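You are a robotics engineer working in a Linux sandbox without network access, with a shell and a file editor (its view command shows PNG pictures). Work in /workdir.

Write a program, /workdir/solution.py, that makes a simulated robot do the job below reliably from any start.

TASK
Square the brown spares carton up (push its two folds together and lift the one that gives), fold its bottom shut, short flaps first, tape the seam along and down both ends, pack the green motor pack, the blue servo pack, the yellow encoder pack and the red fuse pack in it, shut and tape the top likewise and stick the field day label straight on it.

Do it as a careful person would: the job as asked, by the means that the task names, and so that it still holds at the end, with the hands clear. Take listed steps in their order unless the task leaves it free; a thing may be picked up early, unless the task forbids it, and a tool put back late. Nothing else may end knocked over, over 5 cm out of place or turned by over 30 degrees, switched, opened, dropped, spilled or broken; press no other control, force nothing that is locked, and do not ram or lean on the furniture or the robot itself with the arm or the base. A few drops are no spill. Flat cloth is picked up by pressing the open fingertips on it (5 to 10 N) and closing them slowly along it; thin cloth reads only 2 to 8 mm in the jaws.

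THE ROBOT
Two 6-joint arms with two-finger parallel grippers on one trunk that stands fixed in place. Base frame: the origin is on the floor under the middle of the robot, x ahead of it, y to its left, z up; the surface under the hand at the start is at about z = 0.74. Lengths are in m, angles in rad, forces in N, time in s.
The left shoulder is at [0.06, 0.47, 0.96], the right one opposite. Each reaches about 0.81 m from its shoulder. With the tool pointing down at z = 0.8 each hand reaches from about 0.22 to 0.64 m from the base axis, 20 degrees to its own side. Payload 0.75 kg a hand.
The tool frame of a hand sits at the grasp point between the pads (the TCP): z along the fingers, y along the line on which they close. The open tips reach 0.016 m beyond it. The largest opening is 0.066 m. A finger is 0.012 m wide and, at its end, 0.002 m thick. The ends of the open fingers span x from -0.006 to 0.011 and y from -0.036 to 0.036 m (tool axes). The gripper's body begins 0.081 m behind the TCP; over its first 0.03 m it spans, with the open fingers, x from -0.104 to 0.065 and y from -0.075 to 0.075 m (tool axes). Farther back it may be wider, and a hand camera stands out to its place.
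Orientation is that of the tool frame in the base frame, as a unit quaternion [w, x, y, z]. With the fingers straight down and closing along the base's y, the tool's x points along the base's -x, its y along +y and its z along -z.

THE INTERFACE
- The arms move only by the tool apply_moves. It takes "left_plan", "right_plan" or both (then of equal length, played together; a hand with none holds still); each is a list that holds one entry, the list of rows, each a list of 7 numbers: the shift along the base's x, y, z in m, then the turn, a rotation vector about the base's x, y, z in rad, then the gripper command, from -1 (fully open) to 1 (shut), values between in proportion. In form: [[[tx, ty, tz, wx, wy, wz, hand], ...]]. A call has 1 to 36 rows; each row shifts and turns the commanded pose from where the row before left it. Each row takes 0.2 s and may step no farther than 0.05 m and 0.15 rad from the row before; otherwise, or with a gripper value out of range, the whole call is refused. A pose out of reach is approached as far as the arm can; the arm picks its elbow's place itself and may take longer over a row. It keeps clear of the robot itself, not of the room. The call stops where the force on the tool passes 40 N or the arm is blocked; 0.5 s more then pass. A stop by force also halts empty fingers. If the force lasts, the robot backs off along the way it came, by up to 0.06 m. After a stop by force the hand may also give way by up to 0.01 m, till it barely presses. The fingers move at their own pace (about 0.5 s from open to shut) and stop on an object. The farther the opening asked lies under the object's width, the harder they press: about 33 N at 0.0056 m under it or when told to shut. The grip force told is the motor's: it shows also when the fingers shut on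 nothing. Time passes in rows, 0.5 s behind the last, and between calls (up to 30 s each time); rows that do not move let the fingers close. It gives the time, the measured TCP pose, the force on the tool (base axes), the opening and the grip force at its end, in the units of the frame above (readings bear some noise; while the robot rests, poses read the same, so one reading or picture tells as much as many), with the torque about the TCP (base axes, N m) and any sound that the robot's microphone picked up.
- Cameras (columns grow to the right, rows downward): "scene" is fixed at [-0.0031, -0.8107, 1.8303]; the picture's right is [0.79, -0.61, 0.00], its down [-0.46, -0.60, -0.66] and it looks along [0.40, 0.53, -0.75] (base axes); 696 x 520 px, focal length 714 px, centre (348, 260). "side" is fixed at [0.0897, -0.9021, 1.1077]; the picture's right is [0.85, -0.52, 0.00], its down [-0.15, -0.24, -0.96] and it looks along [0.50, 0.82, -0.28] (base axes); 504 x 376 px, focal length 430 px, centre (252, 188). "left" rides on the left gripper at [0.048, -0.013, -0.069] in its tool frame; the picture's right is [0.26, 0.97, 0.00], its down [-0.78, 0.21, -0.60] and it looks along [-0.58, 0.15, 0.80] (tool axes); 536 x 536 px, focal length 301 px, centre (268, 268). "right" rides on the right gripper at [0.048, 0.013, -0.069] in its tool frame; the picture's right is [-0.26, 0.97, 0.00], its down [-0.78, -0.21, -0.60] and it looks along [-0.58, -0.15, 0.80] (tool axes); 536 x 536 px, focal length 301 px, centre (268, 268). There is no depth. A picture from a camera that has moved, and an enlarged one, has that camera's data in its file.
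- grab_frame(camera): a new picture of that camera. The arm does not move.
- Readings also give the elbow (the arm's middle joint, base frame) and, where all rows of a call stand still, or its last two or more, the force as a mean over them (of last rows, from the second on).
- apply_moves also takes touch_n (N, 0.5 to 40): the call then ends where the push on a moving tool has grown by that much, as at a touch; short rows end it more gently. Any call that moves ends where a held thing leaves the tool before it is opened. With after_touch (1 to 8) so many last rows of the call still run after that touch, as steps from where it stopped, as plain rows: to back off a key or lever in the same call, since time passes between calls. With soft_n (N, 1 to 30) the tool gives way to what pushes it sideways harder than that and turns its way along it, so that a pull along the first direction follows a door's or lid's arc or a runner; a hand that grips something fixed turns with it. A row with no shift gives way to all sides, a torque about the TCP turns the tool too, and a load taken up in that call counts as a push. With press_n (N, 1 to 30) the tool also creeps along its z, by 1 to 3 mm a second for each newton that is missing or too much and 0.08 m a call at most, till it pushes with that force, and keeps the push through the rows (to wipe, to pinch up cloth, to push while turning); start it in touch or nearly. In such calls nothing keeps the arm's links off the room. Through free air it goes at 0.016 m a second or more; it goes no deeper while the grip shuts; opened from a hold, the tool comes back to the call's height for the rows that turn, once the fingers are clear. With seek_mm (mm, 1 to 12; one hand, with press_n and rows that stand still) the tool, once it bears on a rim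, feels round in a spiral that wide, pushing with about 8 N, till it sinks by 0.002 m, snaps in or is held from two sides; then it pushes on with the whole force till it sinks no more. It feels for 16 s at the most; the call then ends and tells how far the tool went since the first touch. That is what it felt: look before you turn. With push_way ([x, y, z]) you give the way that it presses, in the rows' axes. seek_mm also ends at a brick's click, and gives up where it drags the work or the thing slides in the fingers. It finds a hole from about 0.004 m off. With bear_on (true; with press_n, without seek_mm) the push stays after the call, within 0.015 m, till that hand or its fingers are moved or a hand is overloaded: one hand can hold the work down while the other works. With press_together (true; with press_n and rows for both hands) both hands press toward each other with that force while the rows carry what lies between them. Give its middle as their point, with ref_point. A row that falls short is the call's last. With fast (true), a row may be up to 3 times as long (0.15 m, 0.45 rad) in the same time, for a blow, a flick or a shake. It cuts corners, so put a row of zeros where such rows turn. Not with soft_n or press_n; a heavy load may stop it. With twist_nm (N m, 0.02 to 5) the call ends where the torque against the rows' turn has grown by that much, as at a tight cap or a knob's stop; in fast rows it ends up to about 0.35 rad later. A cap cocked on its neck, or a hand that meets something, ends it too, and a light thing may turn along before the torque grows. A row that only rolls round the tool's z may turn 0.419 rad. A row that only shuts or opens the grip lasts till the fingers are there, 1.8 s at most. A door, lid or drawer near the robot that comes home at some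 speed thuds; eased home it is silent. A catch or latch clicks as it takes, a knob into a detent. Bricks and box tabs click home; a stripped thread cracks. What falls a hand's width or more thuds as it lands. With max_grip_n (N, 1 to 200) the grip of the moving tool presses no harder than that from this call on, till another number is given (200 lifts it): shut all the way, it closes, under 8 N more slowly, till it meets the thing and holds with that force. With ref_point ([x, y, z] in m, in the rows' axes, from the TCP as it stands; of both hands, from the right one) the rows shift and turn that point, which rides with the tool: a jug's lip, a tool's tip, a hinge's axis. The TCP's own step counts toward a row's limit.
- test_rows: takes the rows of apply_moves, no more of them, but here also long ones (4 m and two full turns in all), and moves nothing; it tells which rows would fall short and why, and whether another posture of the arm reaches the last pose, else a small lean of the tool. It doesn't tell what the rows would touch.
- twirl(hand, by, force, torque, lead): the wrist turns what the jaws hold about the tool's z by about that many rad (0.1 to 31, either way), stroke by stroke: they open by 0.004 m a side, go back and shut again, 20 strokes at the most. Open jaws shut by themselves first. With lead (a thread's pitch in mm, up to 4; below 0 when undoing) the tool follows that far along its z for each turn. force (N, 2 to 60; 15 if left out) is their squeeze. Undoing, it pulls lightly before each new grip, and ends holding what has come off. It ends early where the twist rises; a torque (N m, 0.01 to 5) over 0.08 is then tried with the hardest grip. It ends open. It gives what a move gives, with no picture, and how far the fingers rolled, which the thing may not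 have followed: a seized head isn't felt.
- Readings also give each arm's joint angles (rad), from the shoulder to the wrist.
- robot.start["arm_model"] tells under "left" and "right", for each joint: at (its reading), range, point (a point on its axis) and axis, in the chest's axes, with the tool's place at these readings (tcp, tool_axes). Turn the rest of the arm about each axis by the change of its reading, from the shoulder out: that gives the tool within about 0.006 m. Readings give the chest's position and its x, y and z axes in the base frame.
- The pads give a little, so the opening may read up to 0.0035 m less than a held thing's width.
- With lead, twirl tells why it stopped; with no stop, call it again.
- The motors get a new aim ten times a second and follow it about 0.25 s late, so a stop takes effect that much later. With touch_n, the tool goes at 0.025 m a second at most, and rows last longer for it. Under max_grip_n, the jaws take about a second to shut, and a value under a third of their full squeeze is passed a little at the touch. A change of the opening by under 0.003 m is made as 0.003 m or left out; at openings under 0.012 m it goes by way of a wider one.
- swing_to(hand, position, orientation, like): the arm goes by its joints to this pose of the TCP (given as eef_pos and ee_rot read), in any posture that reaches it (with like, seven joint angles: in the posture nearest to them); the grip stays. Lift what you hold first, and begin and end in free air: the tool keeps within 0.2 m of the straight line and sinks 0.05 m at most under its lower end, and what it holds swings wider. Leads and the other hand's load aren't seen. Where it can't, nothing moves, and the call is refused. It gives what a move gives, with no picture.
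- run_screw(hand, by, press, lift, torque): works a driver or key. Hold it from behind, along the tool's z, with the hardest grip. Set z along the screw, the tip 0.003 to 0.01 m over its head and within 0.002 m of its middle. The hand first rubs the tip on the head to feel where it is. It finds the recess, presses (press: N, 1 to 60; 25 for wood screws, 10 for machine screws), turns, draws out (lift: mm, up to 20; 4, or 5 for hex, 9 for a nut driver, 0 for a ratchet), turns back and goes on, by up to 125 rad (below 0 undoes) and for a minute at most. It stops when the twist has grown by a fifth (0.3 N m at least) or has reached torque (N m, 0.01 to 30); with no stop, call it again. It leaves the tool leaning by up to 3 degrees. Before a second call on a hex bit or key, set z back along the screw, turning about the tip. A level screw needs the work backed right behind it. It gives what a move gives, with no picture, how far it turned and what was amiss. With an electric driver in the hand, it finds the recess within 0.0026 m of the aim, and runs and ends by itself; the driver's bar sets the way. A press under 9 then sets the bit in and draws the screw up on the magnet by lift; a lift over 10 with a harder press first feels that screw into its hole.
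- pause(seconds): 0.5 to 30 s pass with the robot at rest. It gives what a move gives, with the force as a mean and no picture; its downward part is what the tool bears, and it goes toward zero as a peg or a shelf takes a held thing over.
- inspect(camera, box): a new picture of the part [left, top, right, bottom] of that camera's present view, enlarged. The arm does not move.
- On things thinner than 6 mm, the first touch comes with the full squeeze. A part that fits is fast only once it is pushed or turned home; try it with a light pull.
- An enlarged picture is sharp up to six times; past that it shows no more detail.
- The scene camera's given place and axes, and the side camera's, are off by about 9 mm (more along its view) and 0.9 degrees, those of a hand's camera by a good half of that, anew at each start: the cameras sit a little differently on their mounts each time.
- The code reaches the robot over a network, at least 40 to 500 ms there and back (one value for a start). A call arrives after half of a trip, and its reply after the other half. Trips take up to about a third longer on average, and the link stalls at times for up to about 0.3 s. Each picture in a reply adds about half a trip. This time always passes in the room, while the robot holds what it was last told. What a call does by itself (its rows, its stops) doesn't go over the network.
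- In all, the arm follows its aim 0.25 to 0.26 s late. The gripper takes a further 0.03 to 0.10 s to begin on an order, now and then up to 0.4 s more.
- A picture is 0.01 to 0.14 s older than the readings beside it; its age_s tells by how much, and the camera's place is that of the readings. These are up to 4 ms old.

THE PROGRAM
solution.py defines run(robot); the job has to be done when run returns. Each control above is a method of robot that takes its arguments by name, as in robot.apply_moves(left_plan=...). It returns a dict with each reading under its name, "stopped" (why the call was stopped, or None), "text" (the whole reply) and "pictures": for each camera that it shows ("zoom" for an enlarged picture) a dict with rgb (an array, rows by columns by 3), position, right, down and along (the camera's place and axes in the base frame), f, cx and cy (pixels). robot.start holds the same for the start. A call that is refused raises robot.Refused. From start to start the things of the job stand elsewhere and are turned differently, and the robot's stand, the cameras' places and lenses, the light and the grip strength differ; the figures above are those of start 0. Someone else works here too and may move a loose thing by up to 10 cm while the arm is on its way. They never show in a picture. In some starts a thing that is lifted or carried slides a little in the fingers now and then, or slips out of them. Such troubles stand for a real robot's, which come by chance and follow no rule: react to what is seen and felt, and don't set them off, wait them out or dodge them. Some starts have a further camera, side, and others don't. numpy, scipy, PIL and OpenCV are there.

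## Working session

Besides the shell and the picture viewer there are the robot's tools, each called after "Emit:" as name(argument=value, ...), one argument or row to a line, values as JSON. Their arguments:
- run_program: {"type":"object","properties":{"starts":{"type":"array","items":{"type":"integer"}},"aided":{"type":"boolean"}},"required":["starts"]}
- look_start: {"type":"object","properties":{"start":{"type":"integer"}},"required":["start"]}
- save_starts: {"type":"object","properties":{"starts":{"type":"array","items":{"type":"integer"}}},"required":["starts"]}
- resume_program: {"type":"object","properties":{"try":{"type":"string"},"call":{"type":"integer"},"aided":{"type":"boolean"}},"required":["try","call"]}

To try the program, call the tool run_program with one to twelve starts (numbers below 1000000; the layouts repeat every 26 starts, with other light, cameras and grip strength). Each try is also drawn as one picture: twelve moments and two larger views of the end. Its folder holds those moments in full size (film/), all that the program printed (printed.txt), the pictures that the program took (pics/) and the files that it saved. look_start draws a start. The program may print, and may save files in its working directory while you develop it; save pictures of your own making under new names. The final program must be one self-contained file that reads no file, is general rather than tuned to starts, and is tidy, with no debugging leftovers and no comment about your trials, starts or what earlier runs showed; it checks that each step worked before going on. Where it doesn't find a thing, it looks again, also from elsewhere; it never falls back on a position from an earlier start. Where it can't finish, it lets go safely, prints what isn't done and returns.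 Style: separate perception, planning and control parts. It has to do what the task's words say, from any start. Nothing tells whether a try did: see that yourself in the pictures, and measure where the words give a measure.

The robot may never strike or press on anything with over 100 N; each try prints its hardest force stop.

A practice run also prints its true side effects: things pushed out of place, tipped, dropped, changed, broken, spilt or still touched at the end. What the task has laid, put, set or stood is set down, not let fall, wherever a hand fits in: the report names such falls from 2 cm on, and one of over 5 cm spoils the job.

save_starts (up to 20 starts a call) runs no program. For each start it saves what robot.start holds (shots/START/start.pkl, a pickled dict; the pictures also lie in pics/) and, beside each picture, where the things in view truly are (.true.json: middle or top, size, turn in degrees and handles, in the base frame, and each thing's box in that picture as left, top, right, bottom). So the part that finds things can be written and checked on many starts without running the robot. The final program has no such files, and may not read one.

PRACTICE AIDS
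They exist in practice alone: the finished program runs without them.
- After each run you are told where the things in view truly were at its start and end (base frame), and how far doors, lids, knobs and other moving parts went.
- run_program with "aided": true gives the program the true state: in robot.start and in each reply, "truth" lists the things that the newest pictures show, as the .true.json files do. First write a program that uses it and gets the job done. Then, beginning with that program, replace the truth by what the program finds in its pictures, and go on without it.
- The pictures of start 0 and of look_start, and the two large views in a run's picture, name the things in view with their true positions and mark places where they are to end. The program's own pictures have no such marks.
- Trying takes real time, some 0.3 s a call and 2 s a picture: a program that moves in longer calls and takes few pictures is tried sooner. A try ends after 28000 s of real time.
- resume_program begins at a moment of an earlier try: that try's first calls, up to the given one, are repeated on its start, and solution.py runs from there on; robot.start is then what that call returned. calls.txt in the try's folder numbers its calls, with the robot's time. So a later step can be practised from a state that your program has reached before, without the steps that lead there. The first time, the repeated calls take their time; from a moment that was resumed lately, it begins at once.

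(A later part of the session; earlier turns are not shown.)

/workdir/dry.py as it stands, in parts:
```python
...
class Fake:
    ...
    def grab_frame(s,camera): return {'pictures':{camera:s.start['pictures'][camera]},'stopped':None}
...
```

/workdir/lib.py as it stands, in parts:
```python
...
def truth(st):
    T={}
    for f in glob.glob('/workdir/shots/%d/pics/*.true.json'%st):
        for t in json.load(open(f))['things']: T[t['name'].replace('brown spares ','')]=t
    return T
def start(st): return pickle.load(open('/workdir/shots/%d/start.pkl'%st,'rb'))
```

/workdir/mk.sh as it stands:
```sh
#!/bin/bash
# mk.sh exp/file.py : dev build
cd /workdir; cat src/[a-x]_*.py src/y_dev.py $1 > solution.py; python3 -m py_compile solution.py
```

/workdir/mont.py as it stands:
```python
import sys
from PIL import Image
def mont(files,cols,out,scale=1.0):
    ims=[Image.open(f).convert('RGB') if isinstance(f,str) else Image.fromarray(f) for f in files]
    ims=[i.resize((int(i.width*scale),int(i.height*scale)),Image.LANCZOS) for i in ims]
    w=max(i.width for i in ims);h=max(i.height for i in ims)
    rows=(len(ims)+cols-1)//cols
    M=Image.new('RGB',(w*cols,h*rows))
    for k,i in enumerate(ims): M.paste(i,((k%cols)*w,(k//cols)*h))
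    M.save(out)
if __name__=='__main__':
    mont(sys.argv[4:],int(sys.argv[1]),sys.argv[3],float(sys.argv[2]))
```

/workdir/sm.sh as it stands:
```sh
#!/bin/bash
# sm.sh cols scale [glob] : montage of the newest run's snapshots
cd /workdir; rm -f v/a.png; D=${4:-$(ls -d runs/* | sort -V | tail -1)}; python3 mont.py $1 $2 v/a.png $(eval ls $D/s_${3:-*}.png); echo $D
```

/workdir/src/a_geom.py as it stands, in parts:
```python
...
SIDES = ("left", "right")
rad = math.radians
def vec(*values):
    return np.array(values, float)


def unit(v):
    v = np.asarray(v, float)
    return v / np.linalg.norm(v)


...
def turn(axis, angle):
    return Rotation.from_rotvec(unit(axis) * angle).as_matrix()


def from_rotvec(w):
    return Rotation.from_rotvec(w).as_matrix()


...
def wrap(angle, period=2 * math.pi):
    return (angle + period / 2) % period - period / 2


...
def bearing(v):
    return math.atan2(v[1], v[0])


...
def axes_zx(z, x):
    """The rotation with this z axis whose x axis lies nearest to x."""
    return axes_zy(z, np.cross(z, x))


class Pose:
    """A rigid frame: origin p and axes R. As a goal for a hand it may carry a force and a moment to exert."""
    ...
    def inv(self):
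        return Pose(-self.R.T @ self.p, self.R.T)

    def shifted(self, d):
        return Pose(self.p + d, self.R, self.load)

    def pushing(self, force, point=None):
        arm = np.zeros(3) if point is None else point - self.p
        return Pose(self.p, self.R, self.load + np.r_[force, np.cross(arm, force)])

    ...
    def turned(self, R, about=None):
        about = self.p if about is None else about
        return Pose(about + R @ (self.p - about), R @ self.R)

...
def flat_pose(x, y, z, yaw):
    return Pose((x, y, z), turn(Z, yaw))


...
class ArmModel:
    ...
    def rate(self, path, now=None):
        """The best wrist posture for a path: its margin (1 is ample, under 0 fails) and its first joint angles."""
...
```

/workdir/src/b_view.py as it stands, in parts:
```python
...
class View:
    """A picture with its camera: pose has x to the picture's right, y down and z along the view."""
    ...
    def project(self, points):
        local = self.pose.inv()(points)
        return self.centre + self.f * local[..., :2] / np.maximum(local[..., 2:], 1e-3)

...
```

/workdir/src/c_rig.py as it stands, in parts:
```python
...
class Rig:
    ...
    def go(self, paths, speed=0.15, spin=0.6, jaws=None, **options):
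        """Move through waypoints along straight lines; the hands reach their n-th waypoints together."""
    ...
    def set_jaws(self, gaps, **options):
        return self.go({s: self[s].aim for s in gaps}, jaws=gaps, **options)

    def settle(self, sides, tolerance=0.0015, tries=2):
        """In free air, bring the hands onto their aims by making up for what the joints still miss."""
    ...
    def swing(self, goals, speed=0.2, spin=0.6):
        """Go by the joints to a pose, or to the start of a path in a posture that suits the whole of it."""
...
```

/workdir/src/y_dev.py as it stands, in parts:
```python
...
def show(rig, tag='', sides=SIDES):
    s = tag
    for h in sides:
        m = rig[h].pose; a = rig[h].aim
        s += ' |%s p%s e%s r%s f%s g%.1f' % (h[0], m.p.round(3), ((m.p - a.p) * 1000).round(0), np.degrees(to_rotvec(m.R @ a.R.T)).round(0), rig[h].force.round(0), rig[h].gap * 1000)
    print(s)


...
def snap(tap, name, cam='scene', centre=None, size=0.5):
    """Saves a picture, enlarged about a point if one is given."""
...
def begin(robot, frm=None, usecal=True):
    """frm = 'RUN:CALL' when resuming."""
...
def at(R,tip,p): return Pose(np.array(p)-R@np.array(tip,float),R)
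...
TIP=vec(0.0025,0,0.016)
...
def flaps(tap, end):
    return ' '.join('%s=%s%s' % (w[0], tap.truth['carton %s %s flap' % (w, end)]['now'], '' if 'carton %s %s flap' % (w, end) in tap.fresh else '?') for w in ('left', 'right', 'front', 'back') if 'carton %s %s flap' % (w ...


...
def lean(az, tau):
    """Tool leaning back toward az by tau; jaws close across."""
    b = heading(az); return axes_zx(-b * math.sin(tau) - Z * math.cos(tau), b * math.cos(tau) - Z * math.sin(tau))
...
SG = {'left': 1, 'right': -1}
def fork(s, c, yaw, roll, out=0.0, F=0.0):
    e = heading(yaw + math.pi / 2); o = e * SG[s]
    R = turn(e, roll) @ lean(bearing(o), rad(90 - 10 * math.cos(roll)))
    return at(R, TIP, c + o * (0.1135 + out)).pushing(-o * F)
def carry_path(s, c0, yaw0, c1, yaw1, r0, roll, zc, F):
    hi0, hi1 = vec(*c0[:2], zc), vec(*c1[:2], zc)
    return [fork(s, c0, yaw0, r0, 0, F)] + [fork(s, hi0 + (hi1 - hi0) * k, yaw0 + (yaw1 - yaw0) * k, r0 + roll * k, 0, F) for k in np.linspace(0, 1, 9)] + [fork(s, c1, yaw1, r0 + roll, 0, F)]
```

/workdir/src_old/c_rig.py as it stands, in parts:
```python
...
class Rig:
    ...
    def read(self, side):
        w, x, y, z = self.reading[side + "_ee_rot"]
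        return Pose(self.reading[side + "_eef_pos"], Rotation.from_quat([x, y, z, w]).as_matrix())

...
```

View /workdir/v/a.png

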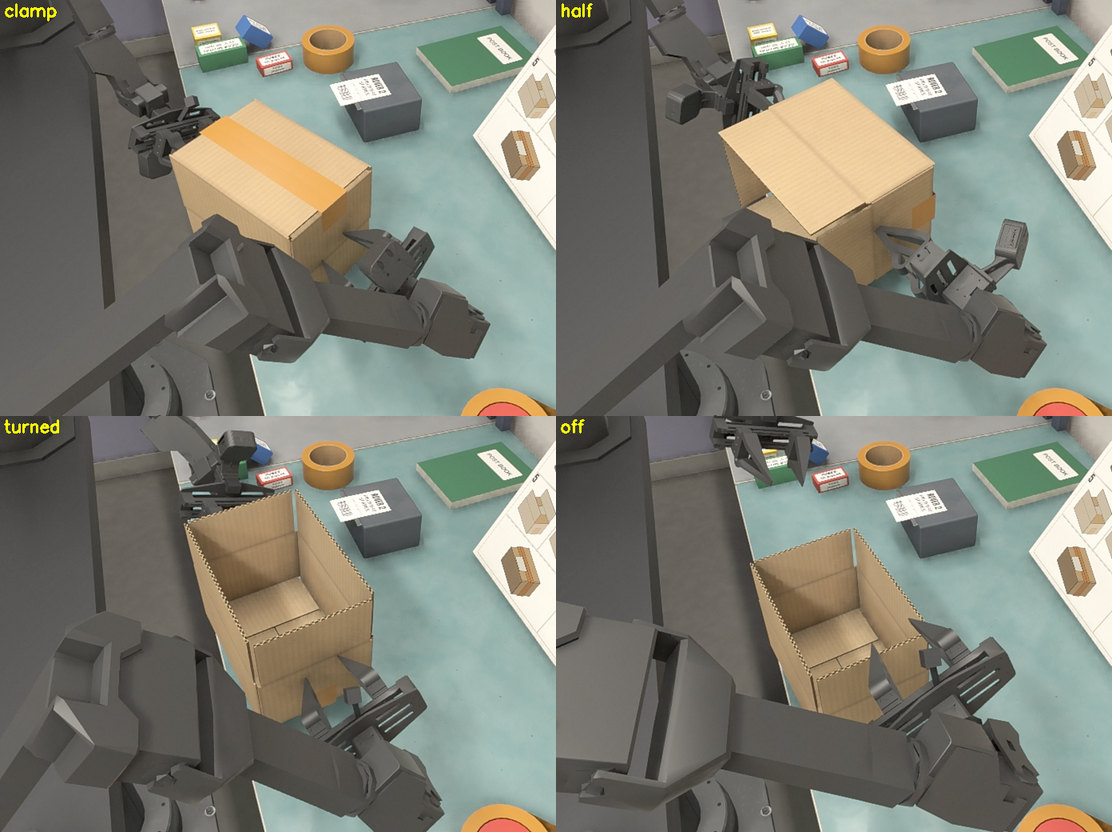

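```bash
cd /workdir; cat >> src/y_dev.py <<'E'
def box2(tap):
    """Standing carton from its wall truths."""
    k = next(k for k in ('carton left wall', 'carton right wall', 'carton back wall') if k in tap.fresh); t = tap.truth[k]
    c, p = np.array(t['centre']), np.array(t['pivot']); d = unit(c - p); n = np.cross(t['axis'], d)
    C = c - n * (0.0768 if 'back' in k else 0.1118); yaw = bearing(d) + (math.pi / 2 if 'back' in k else 0)
    return flat_pose(C[0], C[1], 0.74, wrap(yaw, math.pi))
def bst(tap, tag, end='top'):
    tap.grab_frame(camera='scene'); B = box2(tap); print(tag, flaps(tap, end), B.p[:2].round(3), round(math.degrees(B.yaw), 1), tap.n); return B
E
cat > exp/e34.py <<'E'
def run(robot):
    tap,rig=begin(robot,'050:287'); dry=robot.start.get('dry'); B=bst(tap,'start'); ex,ey=B.R[:,0],B.R[:,1]; H=0.103
    def out(s,th,r=0.056,dz=0,F=0,da=0):
        t=rad(th); k=-SG[s]; R=lean(bearing(ey*SG[s]),rad(30))
        return at(R,TIP,B((k*(0.077+r*math.sin(t)-0.005*math.cos(t)-da),0,H+r*math.cos(t)+0.002*math.sin(t)+dz))).pushing(F*(k*ex*math.cos(t)-Z*math.sin(t)))
    arc=lambda s,a,b: [out(s,t,F=6*min(1,t/53)) for t in np.linspace(a,b,5)[1:]]
    rig.go({s:rig[s].aim.shifted(Z*0.05) for s in SIDES},jaws={s:0 for s in SIDES})
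    rig.swing({s:[out(s,0,dz=0.1,da=0.015)]+arc(s,0,105) for s in SIDES}); show(rig); print([rig[s].q for s in SIDES])
    rig.go({s:out(s,0,da=0.015) for s in SIDES}); bst(tap,'in'); snap(tap,'in','scene',B((0,0,0.15)),0.6)
    a=0
    for b in (45,80,108):
        rig.go({s:arc(s,a,b) for s in SIDES},speed=0.05); bst(tap,str(b)); a=b
    snap(tap,'out','scene',B((0,0,0.15)),0.6); show(rig)
    rig.go({s:[out(s,70),out(s,40),out(s,40,dz=0.1)] for s in SIDES},speed=0.08); bst(tap,'free'); snap(tap,'free','scene',B((0,0,0.15)),0.6)
E
./mk.sh exp/e34.py; python3 dry.py 050:287 v | cut -c1-200 | head -20
```

```text
Traceback (most recent call last):
  File "/workdir/dry.py", line 48, in <module>
    with contextlib.redirect_stdout(buf if len(sys.argv)<3 else sys.stdout): G['run'](f)
  File "/workdir/solution.py", line 617, in run
    tap,rig=begin(robot,'050:287'); dry=robot.start.get('dry'); B=bst(tap,'start'); ex,ey=B.R[:,0],B.R[:,1]; H=0.103
  File "/workdir/solution.py", line 615, in bst
    tap.grab_frame(camera='scene'); B = box2(tap); print(tag, flaps(tap, end), B.p[:2].round(3), round(math.degrees(B.yaw), 1), tap.n); return B
  File "/workdir/solution.py", line 610, in box2
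    k = next(k for k in ('carton left wall', 'carton right wall', 'carton back wall') if k in tap.fresh); t = tap.truth[k]
StopIteration
```

```bash
cd /workdir; sed -i "s/    k = next(k for k in ('carton left wall', 'carton right wall', 'carton back wall') if k in tap.fresh); t = tap.truth\[k\]/    k = next((k for k in ('carton left wall', 'carton right wall', 'carton back wall') if k in tap.fresh), 'carton left wall'); t = tap.truth[k]/" src/y_dev.py; ./mk.sh exp/e34.py; python3 dry.py 050:287 v | cut -c1-200 | head -20
```

```text
start l=-0.0? r=-0.0? f=0.3? b=0.4? [0.38  0.028] 10.9 288

Traceback (most recent call last):
  File "/workdir/dry.py", line 48, in <module>
    with contextlib.redirect_stdout(buf if len(sys.argv)<3 else sys.stdout): G['run'](f)
  File "/workdir/solution.py", line 623, in run
    rig.swing({s:[out(s,0,dz=0.1,da=0.015)]+arc(s,0,105) for s in SIDES}); show(rig); print([rig[s].q for s in SIDES])
  File "/workdir/solution.py", line 400, in swing
    raise Trouble("a move of the %s arm is out of reach" % side)
<run_path>.Trouble: a move of the right arm is out of reach
```

```bash
cd /workdir; sed -i "s/C = c - n \* (0.0768/C = c + n * (0.0768/" src/y_dev.py; ./mk.sh exp/e34.py; python3 dry.py 050:287 v | cut -c1-200 | head -20
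```

```text
start l=-0.0? r=-0.0? f=0.3? b=0.4? [ 0.422 -0.192] 10.9 288

Traceback (most recent call last):
  File "/workdir/dry.py", line 48, in <module>
    with contextlib.redirect_stdout(buf if len(sys.argv)<3 else sys.stdout): G['run'](f)
  File "/workdir/solution.py", line 623, in run
    rig.swing({s:[out(s,0,dz=0.1,da=0.015)]+arc(s,0,105) for s in SIDES}); show(rig); print([rig[s].q for s in SIDES])
  File "/workdir/solution.py", line 400, in swing
    raise Trouble("a move of the %s arm is out of reach" % side)
<run_path>.Trouble: a move of the left arm is out of reach
```

```bash
cd /workdir; cat >> src/y_dev.py <<'E'
def dcarry(rig, B, B1, h=0.085):
    c0, c1 = B((0, 0, h)), B1((0, 0, h - 0.002)); zc = c0[2] + 0.02
    P = {s: [fork(s, c0 + Z * 0.17, B.yaw, 0, 0.04), fork(s, c0, B.yaw, 0, 0.025)] + carry_path(s, c0, B.yaw, c1, B1.yaw, 0, 0, zc, 7) for s in SIDES}
    rig.set_jaws({s: 0.045 for s in SIDES}); rig.swing(P); rig.go({s: P[s][1] for s in SIDES}); rig.settle(SIDES)
    rig.go({s: [fork(s, c0, B.yaw, 0, 0.003), P[s][2]] for s in SIDES}, speed=0.05)
    rig.go({s: P[s][3:] for s in SIDES}, speed=0.06, spin=0.4)
    rig.go({s: [fork(s, c1, B1.yaw, 0, 0.025), fork(s, c1 + Z * 0.17, B1.yaw, 0, 0.04)] for s in SIDES}, speed=0.1)
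E
cat > exp/e34.py <<'E'
def run(robot):
    tap,rig=begin(robot,'050:287'); dry=robot.start.get('dry'); B=bst(tap,'start'); W=flat_pose(0.425,-0.18,0.74,rad(30))
    dcarry(rig,B,W); B=bst(tap,'moved'); B=W if dry else B
    ex,ey=B.R[:,0],B.R[:,1]; H=0.103
    def out(s,th,r=0.056,dz=0,F=0,da=0):
        t=rad(th); k=-SG[s]; R=lean(bearing(ey*SG[s]),rad(45 if s=='left' else 25))
        return at(R,TIP,B((k*(0.077+r*math.sin(t)-0.005*math.cos(t)-da),0.07,H+r*math.cos(t)+0.002*math.sin(t)+dz))).pushing(F*(k*ex*math.cos(t)-Z*math.sin(t)))
    arc=lambda s,a,b: [out(s,t,F=6*min(1,t/53)) for t in np.linspace(a,b,5)[1:]]
    rig.go({s:rig[s].aim.shifted(Z*0.05) for s in SIDES},jaws={s:0 for s in SIDES})
    print([rig[s].model.rate([out(s,0,dz=0.06,da=0.015)]+arc(s,0,105))[0] for s in SIDES])
    rig.swing({s:[out(s,0,dz=0.06,da=0.015)]+arc(s,0,105) for s in SIDES}); show(rig); print([rig[s].q for s in SIDES])
    rig.go({s:out(s,0,da=0.015) for s in SIDES}); bst(tap,'in'); snap(tap,'in','scene',B((0,0,0.15)),0.6)
    a=0
    for b in (45,80,108):
        rig.go({s:arc(s,a,b) for s in SIDES},speed=0.05); bst(tap,str(b)); a=b
    snap(tap,'out','scene',B((0,0,0.15)),0.6); show(rig)
    rig.go({s:[out(s,70),out(s,40),out(s,40,dz=0.08)] for s in SIDES},speed=0.08); bst(tap,'free'); snap(tap,'free','scene',B((0,0,0.15)),0.6)
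E
./mk.sh exp/e34.py; python3 dry.py 050:287 v | cut -c1-200 | head -20
```

```text
start l=-0.0? r=-0.0? f=0.3? b=0.4? [ 0.422 -0.192] 10.9 288
moved l=-0.0? r=-0.0? f=0.3? b=0.4? [ 0.422 -0.192] 10.9 297
[1.3199805719296944, -0.012523948882985358]

Traceback (most recent call last):
  File "/workdir/dry.py", line 48, in <module>
    with contextlib.redirect_stdout(buf if len(sys.argv)<3 else sys.stdout): G['run'](f)
  File "/workdir/solution.py", line 633, in run
    rig.swing({s:[out(s,0,dz=0.06,da=0.015)]+arc(s,0,105) for s in SIDES}); show(rig); print([rig[s].q for s in SIDES])
  File "/workdir/solution.py", line 400, in swing
    raise Trouble("a move of the %s arm is out of reach" % side)
<run_path>.Trouble: a move of the right arm is out of reach
```

```bash
cd /workdir; sed -i "s/t=rad(th); k=-SG\[s\]; R=lean/t=rad(th); k=SG[s]; R=lean/" exp/e34.py; ./mk.sh exp/e34.py; python3 dry.py 050:287 v | cut -c1-200 | head -8
```

```text
start l=-0.0? r=-0.0? f=0.3? b=0.4? [ 0.422 -0.192] 10.9 288
moved l=-0.0? r=-0.0? f=0.3? b=0.4? [ 0.422 -0.192] 10.9 297
[1.402094669589791, np.float64(3.5431833822194485)]
 |l p[ 0.436 -0.085  1.001] e[ 2. -2. 29.] r[-2. -2.  0.] f[-0. -1. -2.] g0.0 |r p[ 0.34  -0.151  0.97 ] e[-3.  1. -4.] r[ 0. -1. -3.] f[ 1. -0. -3.] g0.0
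[array([ 0.9559,  0.627 ,  1.0559,  0.1106,  0.6273, -0.1541]), array([ 0.6606,  0.1807,  1.7036,  0.4479,  1.1909, -1.545 ])]
in l=-0.0? r=-0.0? f=0.3? b=0.4? [ 0.422 -0.192] 10.9 302
45 l=-0.0? r=-0.0? f=0.3? b=0.4? [ 0.422 -0.192] 10.9 305
80 l=-0.0? r=-0.0? f=0.3? b=0.4? [ 0.422 -0.192] 10.9 307
```

```bash
cd /workdir; cat >> src/y_dev.py <<'E'
SIZE = {'green motor pack': (0.096, 0.042, 0.040), 'blue servo pack': (0.062, 0.046, 0.034), 'yellow encoder pack': (0.054, 0.048, 0.038), 'red fuse pack': (0.066, 0.038, 0.024)}
def ppose(tap, n):
    t = tap.truth[n]; return flat_pose(*t['centre'], rad(t['yaw']))
def pgrip(n, off=0.0, tilt=0.0, depth=0.016):
    return at(turn(Y, tilt) @ axes_zx(-Z, X), TIP, vec(off, 0, SIZE[n][2] / 2 - depth))
def dpick(rig, s, n, P, g, lift=0.1):
    opts = [P, P * Pose(R=turn(Z, math.pi))]; P = min(opts, key=lambda P: abs(wrap(P.yaw - bearing(rig[s].model.shoulder - P.p)))); G = P * g
    back = unit((rig[s].model.shoulder - G.p) * vec(1, 1, 0)); hi = G.shifted(Z * lift + back * 0.03)
    rig.set_jaws({s: 0.066}); rig.swing({s: [hi, G]}); rig.go({s: G.shifted(Z * 0.03)}); rig.settle([s]); rig.go({s: G}, speed=0.06); rig.set_jaws({s: SIZE[n][1] - 0.006})
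    print(n, 'gap', rig[s].gap); rig.go({s: [G.shifted(Z * 0.05), hi]}, speed=0.1)
def dplace(rig, s, n, P, g, lift=0.1, play=0.008, back=0.03):
    G = P * g; back = back * unit((rig[s].model.shoulder - G.p) * vec(1, 1, 0)); hi = G.shifted(Z * lift + back)
    rig.swing({s: [hi, G]}); rig.go({s: G.shifted(Z * 0.05)}, speed=0.08); rig.settle([s]); rig.go({s: G}, speed=0.04); show(rig, n, [s]); rig.set_jaws({s: SIZE[n][1] + play}); rig.go({s: [G.shifted(Z * 0.04), hi]}, speed=0.1)
E
cat >> exp/e34.py <<'E'
    home={'left':at(lean(rad(150),rad(15)),TIP,(0.36,0.27,0.93)),'right':at(lean(rad(-150),rad(15)),TIP,(0.33,-0.3,1.0))}
    rig.go({'right':home['right'].turned(turn(Z,rad(40)))}); rig.go({'left':home['left']})
    B=W if dry else bst(tap,'b'); t=B.R[:,1]
    for n,a,s,z,off,tilt in (('green motor pack',0.029,0,0.007,0.015,0),('yellow encoder pack',-0.029,0.025,0.007,0.012,0),('red fuse pack',0.029,0,0.047,0.012,0)):
        tap.grab_frame(camera='scene'); Hs=flat_pose(0.375,0.04,0.74+SIZE[n][2]/2,rad(190))
        dpick(rig,'left',n,ppose(tap,n),pgrip(n)); dplace(rig,'left',n,Hs,pgrip(n)); rig.go({'left':home['left']}); tap.grab_frame(camera='scene'); print(tap.truth[n]['centre'],tap.truth[n]['yaw'])
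        g=pgrip(n,off,rad(8) if s>0 else 0); dpick(rig,'right',n,Hs if dry else ppose(tap,n),g,0.2); B=W if dry else bst(tap,'up')
        x=0 if z>0.02 else rad(10)*np.sign(a); P=Pose(B((a,s,z+SIZE[n][2]/2+abs(x)*SIZE[n][1]/2)),B.R@turn(Y,-x)@turn(Z,rad(-90)))
        G=P*g; print('lean',B.R.T@-G.R[:,2])
        dplace(rig,'right',n,P,g,0.2,back=0); bst(tap,'put'); rig.go({'right':home['right'].turned(turn(Z,rad(40)))}); snap(tap,n[:3],'scene',B((0,0,0.1)),0.45); print(B.inv()(ppose(tap,n).p),tap.truth[n]['yaw'],n in tap.fresh)
    print(tap.n)
E
./mk.sh exp/e34.py; python3 dry.py 050:287 v | cut -c1-200 | tail -18
```

```text
108 l=-0.0? r=-0.0? f=0.3? b=0.4? [ 0.422 -0.192] 10.9 309
 |l p[ 0.484 -0.049  0.827] e[-16.  -4. -14.] r[ 1.  2. -1.] f[-0. -1. -2.] g0.0 |r p[ 0.282 -0.189  0.827] e[  3.   0. -17.] r[-1. -1. -3.] f[ 1. -0. -3.] g0.0
free l=-0.0? r=-0.0? f=0.3? b=0.4? [ 0.422 -0.192] 10.9 312
green motor pack gap 0.036000000000000004
green motor pack |l p[0.38  0.04  0.786] e[ 3. -1.  6.] r[-1. -1. -0.] f[-0. -1. -2.] g36.0
[0.42, 0.34, 0.76] -177.0

Traceback (most recent call last):
  File "/workdir/dry.py", line 48, in <module>
    with contextlib.redirect_stdout(buf if len(sys.argv)<3 else sys.stdout): G['run'](f)
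  File "/workdir/solution.py", line 659, in run
    g=pgrip(n,off,rad(8) if s>0 else 0); dpick(rig,'right',n,Hs if dry else ppose(tap,n),g,0.2); B=W if dry else bst(tap,'up')
  File "/workdir/solution.py", line 631, in dpick
    rig.set_jaws({s: 0.066}); rig.swing({s: [hi, G]}); rig.go({s: G.shifted(Z * 0.03)}); rig.settle([s]); rig.go({s: G}, speed=0.06); rig.set_jaws({s: SIZE[n][1] - 0.006})
  File "/workdir/solution.py", line 400, in swing
    raise Trouble("a move of the %s arm is out of reach" % side)
<run_path>.Trouble: a move of the right arm is out of reach
```

```bash
cd /workdir; sed -i "s/Hs=flat_pose(0.375,0.04,0.74+SIZE\[n\]\[2\]\/2,rad(190))/Hs=flat_pose(0.37,0.035,0.74+SIZE[n][2]\/2,rad(210))/; s/g=pgrip(n,off,rad(8) if s>0 else 0)/g=pgrip(n,off,rad(8))/; s/0.007,0.015,0),/0.007,0.005,0),/; s/0.047,0.012,0))/0.047,0.005,0))/" exp/e34.py; sed -i "s/opts = \[P, P \* Pose(R=turn(Z, math.pi))\]; P = min(opts, key=lambda P: abs(wrap(P.yaw - bearing(rig\[s\].model.shoulder - P.p))))/opts = [P, P * Pose(R=turn(Z, math.pi))]; P = min(opts, key=lambda P: abs(wrap(P.yaw - bearing(rig[s].model.shoulder - P.p))))/" src/y_dev.py; ./mk.sh exp/e34.py; python3 dry.py 050:287 v | cut -c1-200 | tail -22
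```

```text
lean [-0.172  -0.1392  0.9752]
green motor pack |r p[ 0.447 -0.169  0.779] e[ -2.   2. -11.] r[ 0. -1. -3.] f[ 1. -0. -3.] g36.0
put l=-0.0? r=-0.0? f=0.3? b=0.4? [ 0.422 -0.192] 10.9 349
[0.2557 0.4528 0.02  ] -177.0 False
yellow encoder pack gap 0.042
yellow encoder pack |l p[0.375 0.035 0.784] e[ 3. -1.  6.] r[-1. -1. -0.] f[-0. -1. -2.] g42.0
[0.402, 0.409, 0.759] 1.0
yellow encoder pack gap 0.042
lean [ 0.172  -0.1392  0.9752]
yellow encoder pack |r p[ 0.393 -0.179  0.777] e[ -3.   2. -12.] r[-0. -1. -2.] f[ 1. -0. -3.] g42.0
put l=-0.0? r=-0.0? f=0.3? b=0.4? [ 0.422 -0.192] 10.9 385
[0.2746 0.5216 0.019 ] 1.0 False
red fuse pack gap 0.032
red fuse pack |l p[0.375 0.035 0.77 ] e[ 3. -1.  6.] r[-1. -1. -0.] f[-0. -1. -2.] g32.0
[0.516, 0.284, 0.752] 6.0
red fuse pack gap 0.032
lean [ 0.     -0.1392  0.9903]
red fuse pack |r p[ 0.45  -0.167  0.8  ] e[ -2.   3. -11.] r[ 0. -1. -2.] f[ 1. -0. -3.] g32.0
put l=-0.0? r=-0.0? f=0.3? b=0.4? [ 0.422 -0.192] 10.9 421
[0.3108 0.3563 0.012 ] 6.0 False
423
dry ok, t=607
```

Emit:
resume_program(
  try="050_start25",
  call=287,
  aided=true,
)

```text
start 25: the program ran to its end; ended at 622 s after 135 calls; force stops 0; side effects: none; picture: runs/051_start25/film.png
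truly, at the start (base frame, m): green motor pack middle [0.439, 0.077, 0.76], turned -136.0 degrees; brown spares carton inside top [0.475, -0.175, 0.818], turned -90.0 degrees; blue servo pack middle [0.533, 0.196, 0.757], turned -100.0 degrees; yellow encoder pack middle [0.448, 0.231, 0.759], turned -25.0 degrees; red fuse pack middle [0.541, 0.092, 0.752], turned -51.0 degrees; field day label middle [0.625, 0.07, 0.815], turned -90.0 degrees; brown spares carton left bottom flap middle [0.435, -0.14, 0.748], turned to 0.0 degrees (shut 90.0, open 0.0); brown spares carton front bottom flap middle [0.431, -0.175, 0.742], turned to 0.0 degrees (shut 90.0, open 0.0); brown spares carton left wall middle [0.52, -0.14, 0.748], turned to 2.0 degrees (shut 90.0, open 0.0); brown spares carton back bottom flap middle [0.431, -0.325, 0.751], turned to 0.0 degrees (shut 90.0, open 0.0); brown spares carton right bottom flap middle [0.435, -0.36, 0.744], turned to -0.0 degrees (shut 90.0, open 0.0); brown spares carton back wall middle [0.52, -0.325, 0.751], turned to 178.0 degrees (shut 90.0, open 0.0); brown spares carton left top flap middle [0.605, -0.14, 0.748], turned to 0.0 degrees (shut 90.0, open 0.0); brown spares carton front top flap middle [0.609, -0.175, 0.742], turned to 0.0 degrees (shut 90.0, open 0.0); brown spares carton right wall middle [0.52, -0.36, 0.744], turned to 2.0 degrees (shut 90.0, open 0.0)
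truly, at the end (base frame, m): brown spares carton middle [0.479, -0.155, 0.792], turned -64.0 degrees; green motor pack middle [0.433, -0.168, 0.767], turned -66.0 degrees; brown spares carton inside top [0.41, -0.189, 0.748], turned -64.0 degrees; blue servo pack middle [0.478, 0.376, 0.757], turned -173.0 degrees; yellow encoder pack middle [0.365, -0.178, 0.766], turned 118.0 degrees; red fuse pack middle [0.429, -0.168, 0.799], turned 117.0 degrees; field day label middle [0.625, 0.07, 0.815], turned -90.0 degrees; brown spares carton back top flap middle [0.312, -0.237, 0.863], turned to -58.9 degrees (shut 90.0, open 0.0); brown spares carton right top flap middle [0.459, -0.29, 0.877], turned to -0.0 degrees (shut 90.0, open 0.0); brown spares carton back wall middle [0.341, -0.223, 0.792], turned to 90.1 degrees (shut 90.0, open 0.0); brown spares carton left top flap middle [0.361, -0.088, 0.877], turned to -0.0 degrees (shut 90.0, open 0.0); brown spares carton right wall middle [0.459, -0.29, 0.792], turned to 89.9 degrees (shut 90.0, open 0.0); brown spares carton front top flap middle [0.51, -0.14, 0.86], turned to -63.5 degrees (shut 90.0, open 0.0); brown spares carton back bottom flap middle [0.375, -0.206, 0.742], turned to 90.1 degrees (shut 90.0, open 0.0); brown spares carton right bottom flap middle [0.442, -0.255, 0.746], turned to 89.9 degrees (shut 90.0, open 0.0); brown spares carton left wall middle [0.361, -0.088, 0.792], turned to 89.9 degrees (shut 90.0, open 0.0)
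truly, parts that move: brown spares carton left bottom flap turns from 90 (shut) to 0 (open) degrees: 0 at the start, 0 to 90 on the way, 89.8 at the end; brown spares carton front bottom flap turns from 90 (shut) to 0 (open) degrees: 0 at the start, 0 to 90.3 on the way, 90.2 at the end; brown spares carton left wall turns from 90 (shut) to 0 (open) degrees: 2 at the start, 2 to 89.9 on the way, 89.9 at the end; brown spares carton back bottom flap turns from 90 (shut) to 0 (open) degrees: 0 at the start, 0 to 90.3 on the way, 90.1 at the end; brown spares carton right bottom flap turns from 90 (shut) to 0 (open) degrees: -0 at the start, -0 to 90 on the way, 89.9 at the end; brown spares carton back wall turns from 90 (shut) to 0 (open) degrees: 178 at the start, 90.1 to 178 on the way, 90.1 at the end; brown spares carton left top flap turns from 90 (shut) to 0 (open) degrees: 0 at the start, 0 to 0 on the way, -0 at the end; brown spares carton front top flap turns from 90 (shut) to 0 (open) degrees: 0 at the start, -123.7 to 0.3 on the way, -63.5 at the end
start l=-0.0 r=-0.0 f=0.3 b=0.4 [ 0.422 -0.192] 10.9 288
moved l=-0.0 r=-0.0 f=0.3 b=0.4 [ 0.422 -0.175] 31.4 297
[np.float64(1.2962904953907821), np.float64(3.581819133515878)]
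 |l p[ 0.429 -0.078  0.974] e[-1.  0.  2.] r[-0. -0.  0.] f[-0.  1. -2.] g0.0 |r p[ 0.337 -0.149  0.974] e[-2.  1. -1.] r[-0.  0. -0.] f[4. 4. 0.] g0.0
[array([ 0.9663,  0.6241,  1.1284,  0.0704,  0.6018, -0.0959]), array([ 0.6607,  0.2051,  1.659 ,  0.4566,  1.2584, -1.5926])]
in l=-0.0 r=-0.0 f=0.3 b=0.4 [ 0.422 -0.175] 31.4 302
45 l=0.0 r=-0.0 f=-36.8 b=-46.4 [ 0.414 -0.187] 27.9 305
80 l=0.0 r=-0.0 f=-96.7 b=-87.3 [ 0.413 -0.187] 27.9 307
108 l=0.0 r=-0.0? f=-123.5 b=-115.4 [ 0.413 -0.187] 27.9 309
 |l p[ 0.489 -0.033  0.826] e[ -4.   6. -15.] r[ 2.  1. -0.] f[1. 1. 5.] g0.0 |r p[ 0.277 -0.189  0.84 ] e[ 1. -1. -3.] r[-0. -0. -0.] f[-2. -0.  6.] g0.0
free l=0.0 r=-0.0 f=-63.8 b=-59.0 [ 0.414 -0.187] 27.9 312
b l=0.0 r=-0.0 f=-63.8 b=-59.0 [ 0.414 -0.187] 27.9 316
green motor pack gap 0.0416
green motor pack |l p[0.371 0.036 0.781] e[-1.  0.  1.] r[-0. -0.  0.] f[ 1. -1. -0.] g41.6
[0.37, 0.04, 0.76] -149.0
green motor pack gap 0.0416
up l=0.0 r=-0.0? f=-63.8 b=-59.0 [ 0.414 -0.187] 27.9 342
lean [-0.172  -0.1392  0.9752]
green motor pack |r p[ 0.439 -0.181  0.79 ] e[ 0. -2. -1.] r[-0. -0. -0.] f[-0.  0.  4.] g41.6
put l=0.0 r=-0.0 f=-63.7 b=-59.0 [ 0.414 -0.187] 27.9 350
[0.0217 0.0075 0.027 ] -65.0 True
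yellow encoder pack gap 0.0473
yellow encoder pack |l p[0.373 0.037 0.78 ] e[1. 1. 2.] r[-0. -0. -0.] f[-0.  0.  0.] g47.3
[0.37, 0.039, 0.759] 29.0
yellow encoder pack gap 0.0475
up l=0.0 r=-0.0? f=-63.7 b=-59.0 [ 0.414 -0.187] 27.9 377
lean [ 0.172  -0.1392  0.9752]
yellow encoder pack |r p[ 0.385 -0.189  0.791] e[-0. -2.  2.] r[-0. -0. -0.] f[-1. -1.  6.] g47.3
put l=-0.0 r=-0.0 f=-63.5 b=-58.9 [ 0.413 -0.187] 27.9 385
[-0.0395  0.0309  0.026 ] 118.0 True
red fuse pack gap 0.0374
red fuse pack |l p[0.372 0.036 0.766] e[-0. -1.  2.] r[-0. -0.  0.] f[ 0. -1.  1.] g37.4
[0.371, 0.039, 0.752] 30.0
red fuse pack gap 0.0374
up l=-0.0 r=-0.0? f=-63.5 b=-58.9 [ 0.413 -0.187] 27.9 413
lean [ 0.     -0.1392  0.9903]
red fuse pack |r p[ 0.442 -0.179  0.811] e[ 1. -2. -1.] r[-0. -0. -1.] f[2. 0. 0.] g37.4
put l=-0.0 r=-0.0 f=-63.5 b=-58.9 [ 0.413 -0.187] 27.9 420
[0.0226 0.0093 0.059 ] 117.0 True
422
```

```bash
cd /workdir; ./sm.sh 3 0.65; head -14 runs/051_start25/printed.txt | cut -c1-200
```

```text
runs/051_start25
start l=-0.0 r=-0.0 f=0.3 b=0.4 [ 0.422 -0.192] 10.9 288
moved l=-0.0 r=-0.0 f=0.3 b=0.4 [ 0.422 -0.175] 31.4 297
[np.float64(1.2962904953907821), np.float64(3.581819133515878)]
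 |l p[ 0.429 -0.078  0.974] e[-1.  0.  2.] r[-0. -0.  0.] f[-0.  1. -2.] g0.0 |r p[ 0.337 -0.149  0.974] e[-2.  1. -1.] r[-0.  0. -0.] f[4. 4. 0.] g0.0
[array([ 0.9663,  0.6241,  1.1284,  0.0704,  0.6018, -0.0959]), array([ 0.6607,  0.2051,  1.659 ,  0.4566,  1.2584, -1.5926])]
in l=-0.0 r=-0.0 f=0.3 b=0.4 [ 0.422 -0.175] 31.4 302
45 l=0.0 r=-0.0 f=-36.8 b=-46.4 [ 0.414 -0.187] 27.9 305
80 l=0.0 r=-0.0 f=-96.7 b=-87.3 [ 0.413 -0.187] 27.9 307
108 l=0.0 r=-0.0? f=-123.5 b=-115.4 [ 0.413 -0.187] 27.9 309
 |l p[ 0.489 -0.033  0.826] e[ -4.   6. -15.] r[ 2.  1. -0.] f[1. 1. 5.] g0.0 |r p[ 0.277 -0.189  0.84 ] e[ 1. -1. -3.] r[-0. -0. -0.] f[-2. -0.  6.] g0.0
free l=0.0 r=-0.0 f=-63.8 b=-59.0 [ 0.414 -0.187] 27.9 312
b l=0.0 r=-0.0 f=-63.8 b=-59.0 [ 0.414 -0.187] 27.9 316
green motor pack gap 0.0416
green motor pack |l p[0.371 0.036 0.781] e[-1.  0.  1.] r[-0. -0.  0.] f[ 1. -1. -0.] g41.6
```

View /workdir/v/a.png

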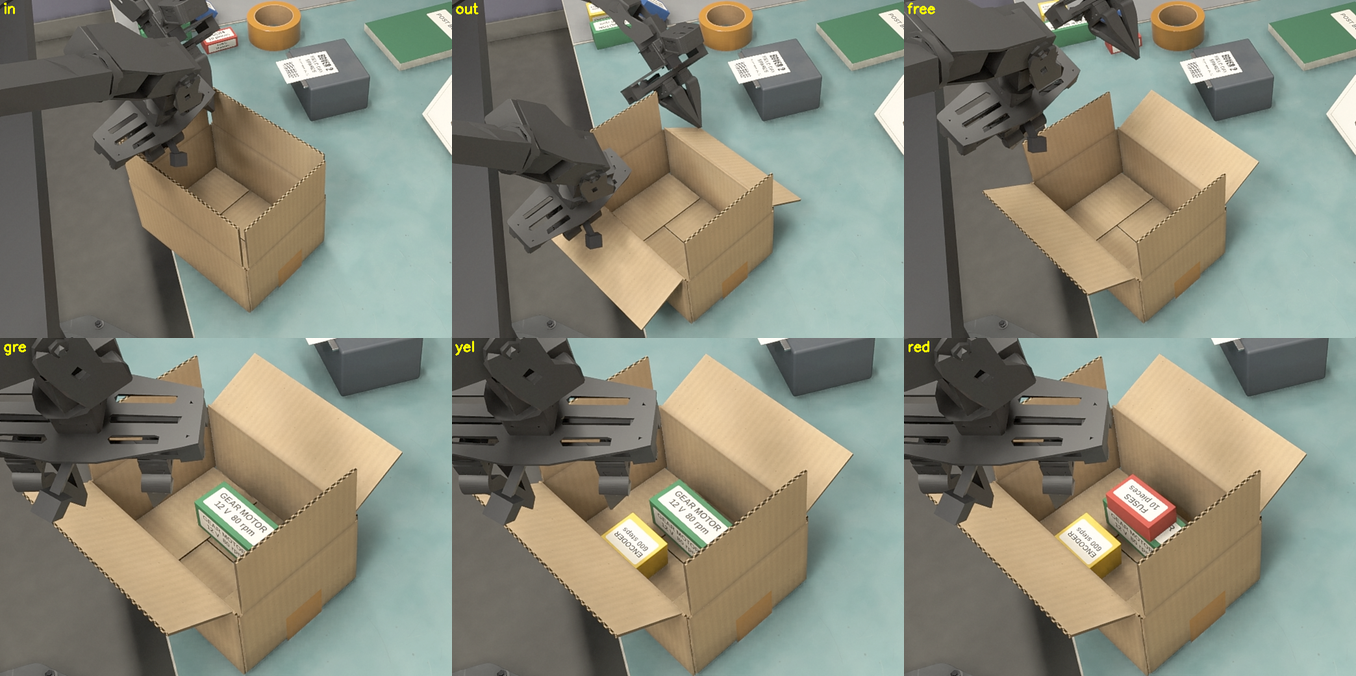

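```bash
cd /workdir; cat > ft.py <<'E'
exec(open('lib.py').read())
ims=[]
for st in (25,4):
    s=start(st); c=pickle.load(open('cal/%d.pkl'%st,'rb')); x=c['x']
    for k,side in ((0,'left'),(12,'right')):
        M=Pose(*c['mount'][side]); M2=M*Pose(x[k+6:k+9],from_rotvec(x[k+9:k+12])); print(st,side,np.degrees(x[k:k+6]).round(2),(x[k+6:k+9]*1000).round(1),np.degrees(x[k+9:k+12]).round(2))
        v=View(s['pictures'][side],M2); v0=View(s['pictures'][side],M); im=cv2.resize(v.rgb,None,fx=3,fy=3,interpolation=cv2.INTER_CUBIC); im=(255*(im/255.)**0.6).astype(np.uint8)
        for V,col in ((v,(255,0,0)),(v0,(0,255,0))):
            for y in (-0.033,0.033):
                for xx in (-0.003,0.003):
                    u=V.project(vec(xx,y,0.016)); cv2.circle(im,tuple(((u+0.5)*3).astype(int)),3,col,-1)
        ims.append(im[480:960,300:1300])
out(ims,cols=2)
E
python3 ft.py
```

```text
25 left [-1.13 -0.17 -0.04  2.94 -0.82  3.9 ] [ 6.2 -3.4 -7. ] [-0.02  0.18 -0.1 ]
25 right [-1.05  0.07 -0.23  2.78 -1.41 -0.84] [-1.1 -6.4 -5.1] [ 0.31 -0.04 -0.04]
4 left [-0.05  0.69 -0.85  0.51 -0.52  1.21] [ 2.5  0.4 -3.9] [0.68 0.38 0.2 ]
4 right [ 0.71  0.07  0.08 -2.07 -1.43 -0.87] [  3.8   0.6 -14.4] [ 0.28 -0.15 -0.2 ]
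```

View /workdir/v/a.png

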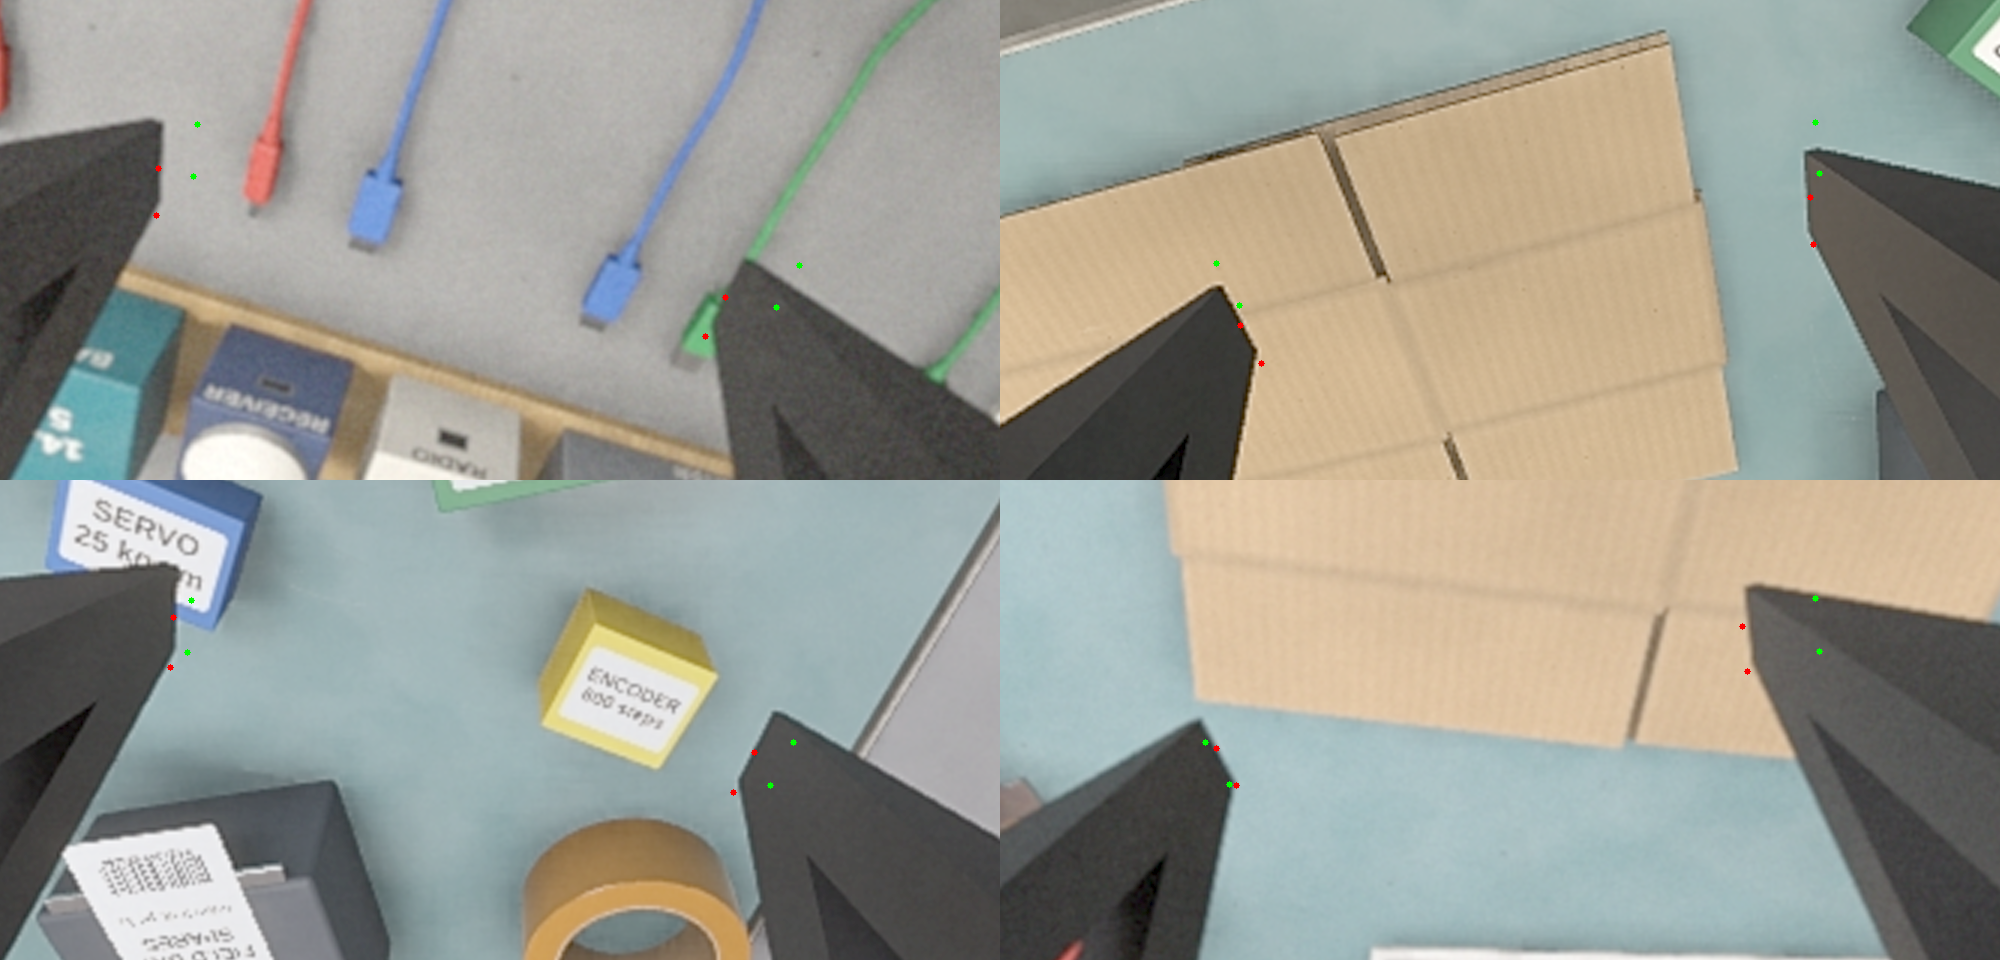

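```bash
cd /workdir; ls runs/045_start25/pics runs/048_start25/pics | head -30; cat > ft2.py <<'E'
exec(open('lib.py').read())
import json,sys
c=pickle.load(open('cal/25.pkl','rb')); x=c['x']; ims=[]
for fn,side,gap in ((sorted(glob.glob('runs/048_start25/pics/*right.png'))[-1],'right',0.0218),(sorted(glob.glob('runs/048_start25/pics/*left.png'))[-1],'left',0.0)):
    k=12*(side=='right'); j=json.load(open(fn[:-4]+'.json')); j=j.get('camera_data',j); print(j)
    M=Pose(*c['mount'][side]); M2=M*Pose(x[k+6:k+9],from_rotvec(x[k+9:k+12])); s=start(25); v=View(s['pictures'][side],M2); v.rgb=cv2.imread(fn)[...,::-1].copy()
    im=cv2.resize(v.rgb,None,fx=3,fy=3,interpolation=cv2.INTER_CUBIC); im=(255*(im/255.)**0.5).astype(np.uint8)
    for y in (-gap/2,gap/2):
        for xx,z in ((-0.008,0.016),(0.002,0.016),(0.006,0),(0.01,-0.02)):
            u=v.project(vec(xx,y,z)); cv2.circle(im,tuple(((u+0.5)*3).astype(int)),3,(255,0,0),-1)
    ims.append(im[480:1200,450:1150])
out(ims)
E
python3 ft2.py | cut -c1-200
```

```text
runs/045_start25/pics:
231_scene.json
231_scene.png
235_scene.json
235_scene.png
237_scene.json
237_scene.png
242_scene.json
242_scene.png
251_right.json
251_right.png
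255_right.json
255_right.png
256_scene.json
256_scene.png
257_zoom.json
257_zoom.png

runs/048_start25/pics:
285_zoom.json
285_zoom.png
287_right.json
287_right.png
289_right.json
289_right.png
291_right.json
291_right.png
293_right.json
293_right.png
294_zoom.json
{'position': [0.2696, 0.0313, 1.1127], 'right': [0.3432, -0.8454, 0.4095], 'down': [-0.7883, -0.4963, -0.3639], 'along': [0.5108, -0.1979, -0.8367], 'f': 301.3, 'cx': 268.0, 'cy': 268.0, 'age_s': 0.04
{'position': [0.4529, -0.019, 0.9173], 'right': [0.9884, -0.0694, -0.1354], 'down': [0.1417, 0.0962, 0.9852], 'along': [-0.0554, -0.993, 0.1048], 'f': 301.3, 'cx': 268.0, 'cy': 268.0, 'age_s': 0.016}
```

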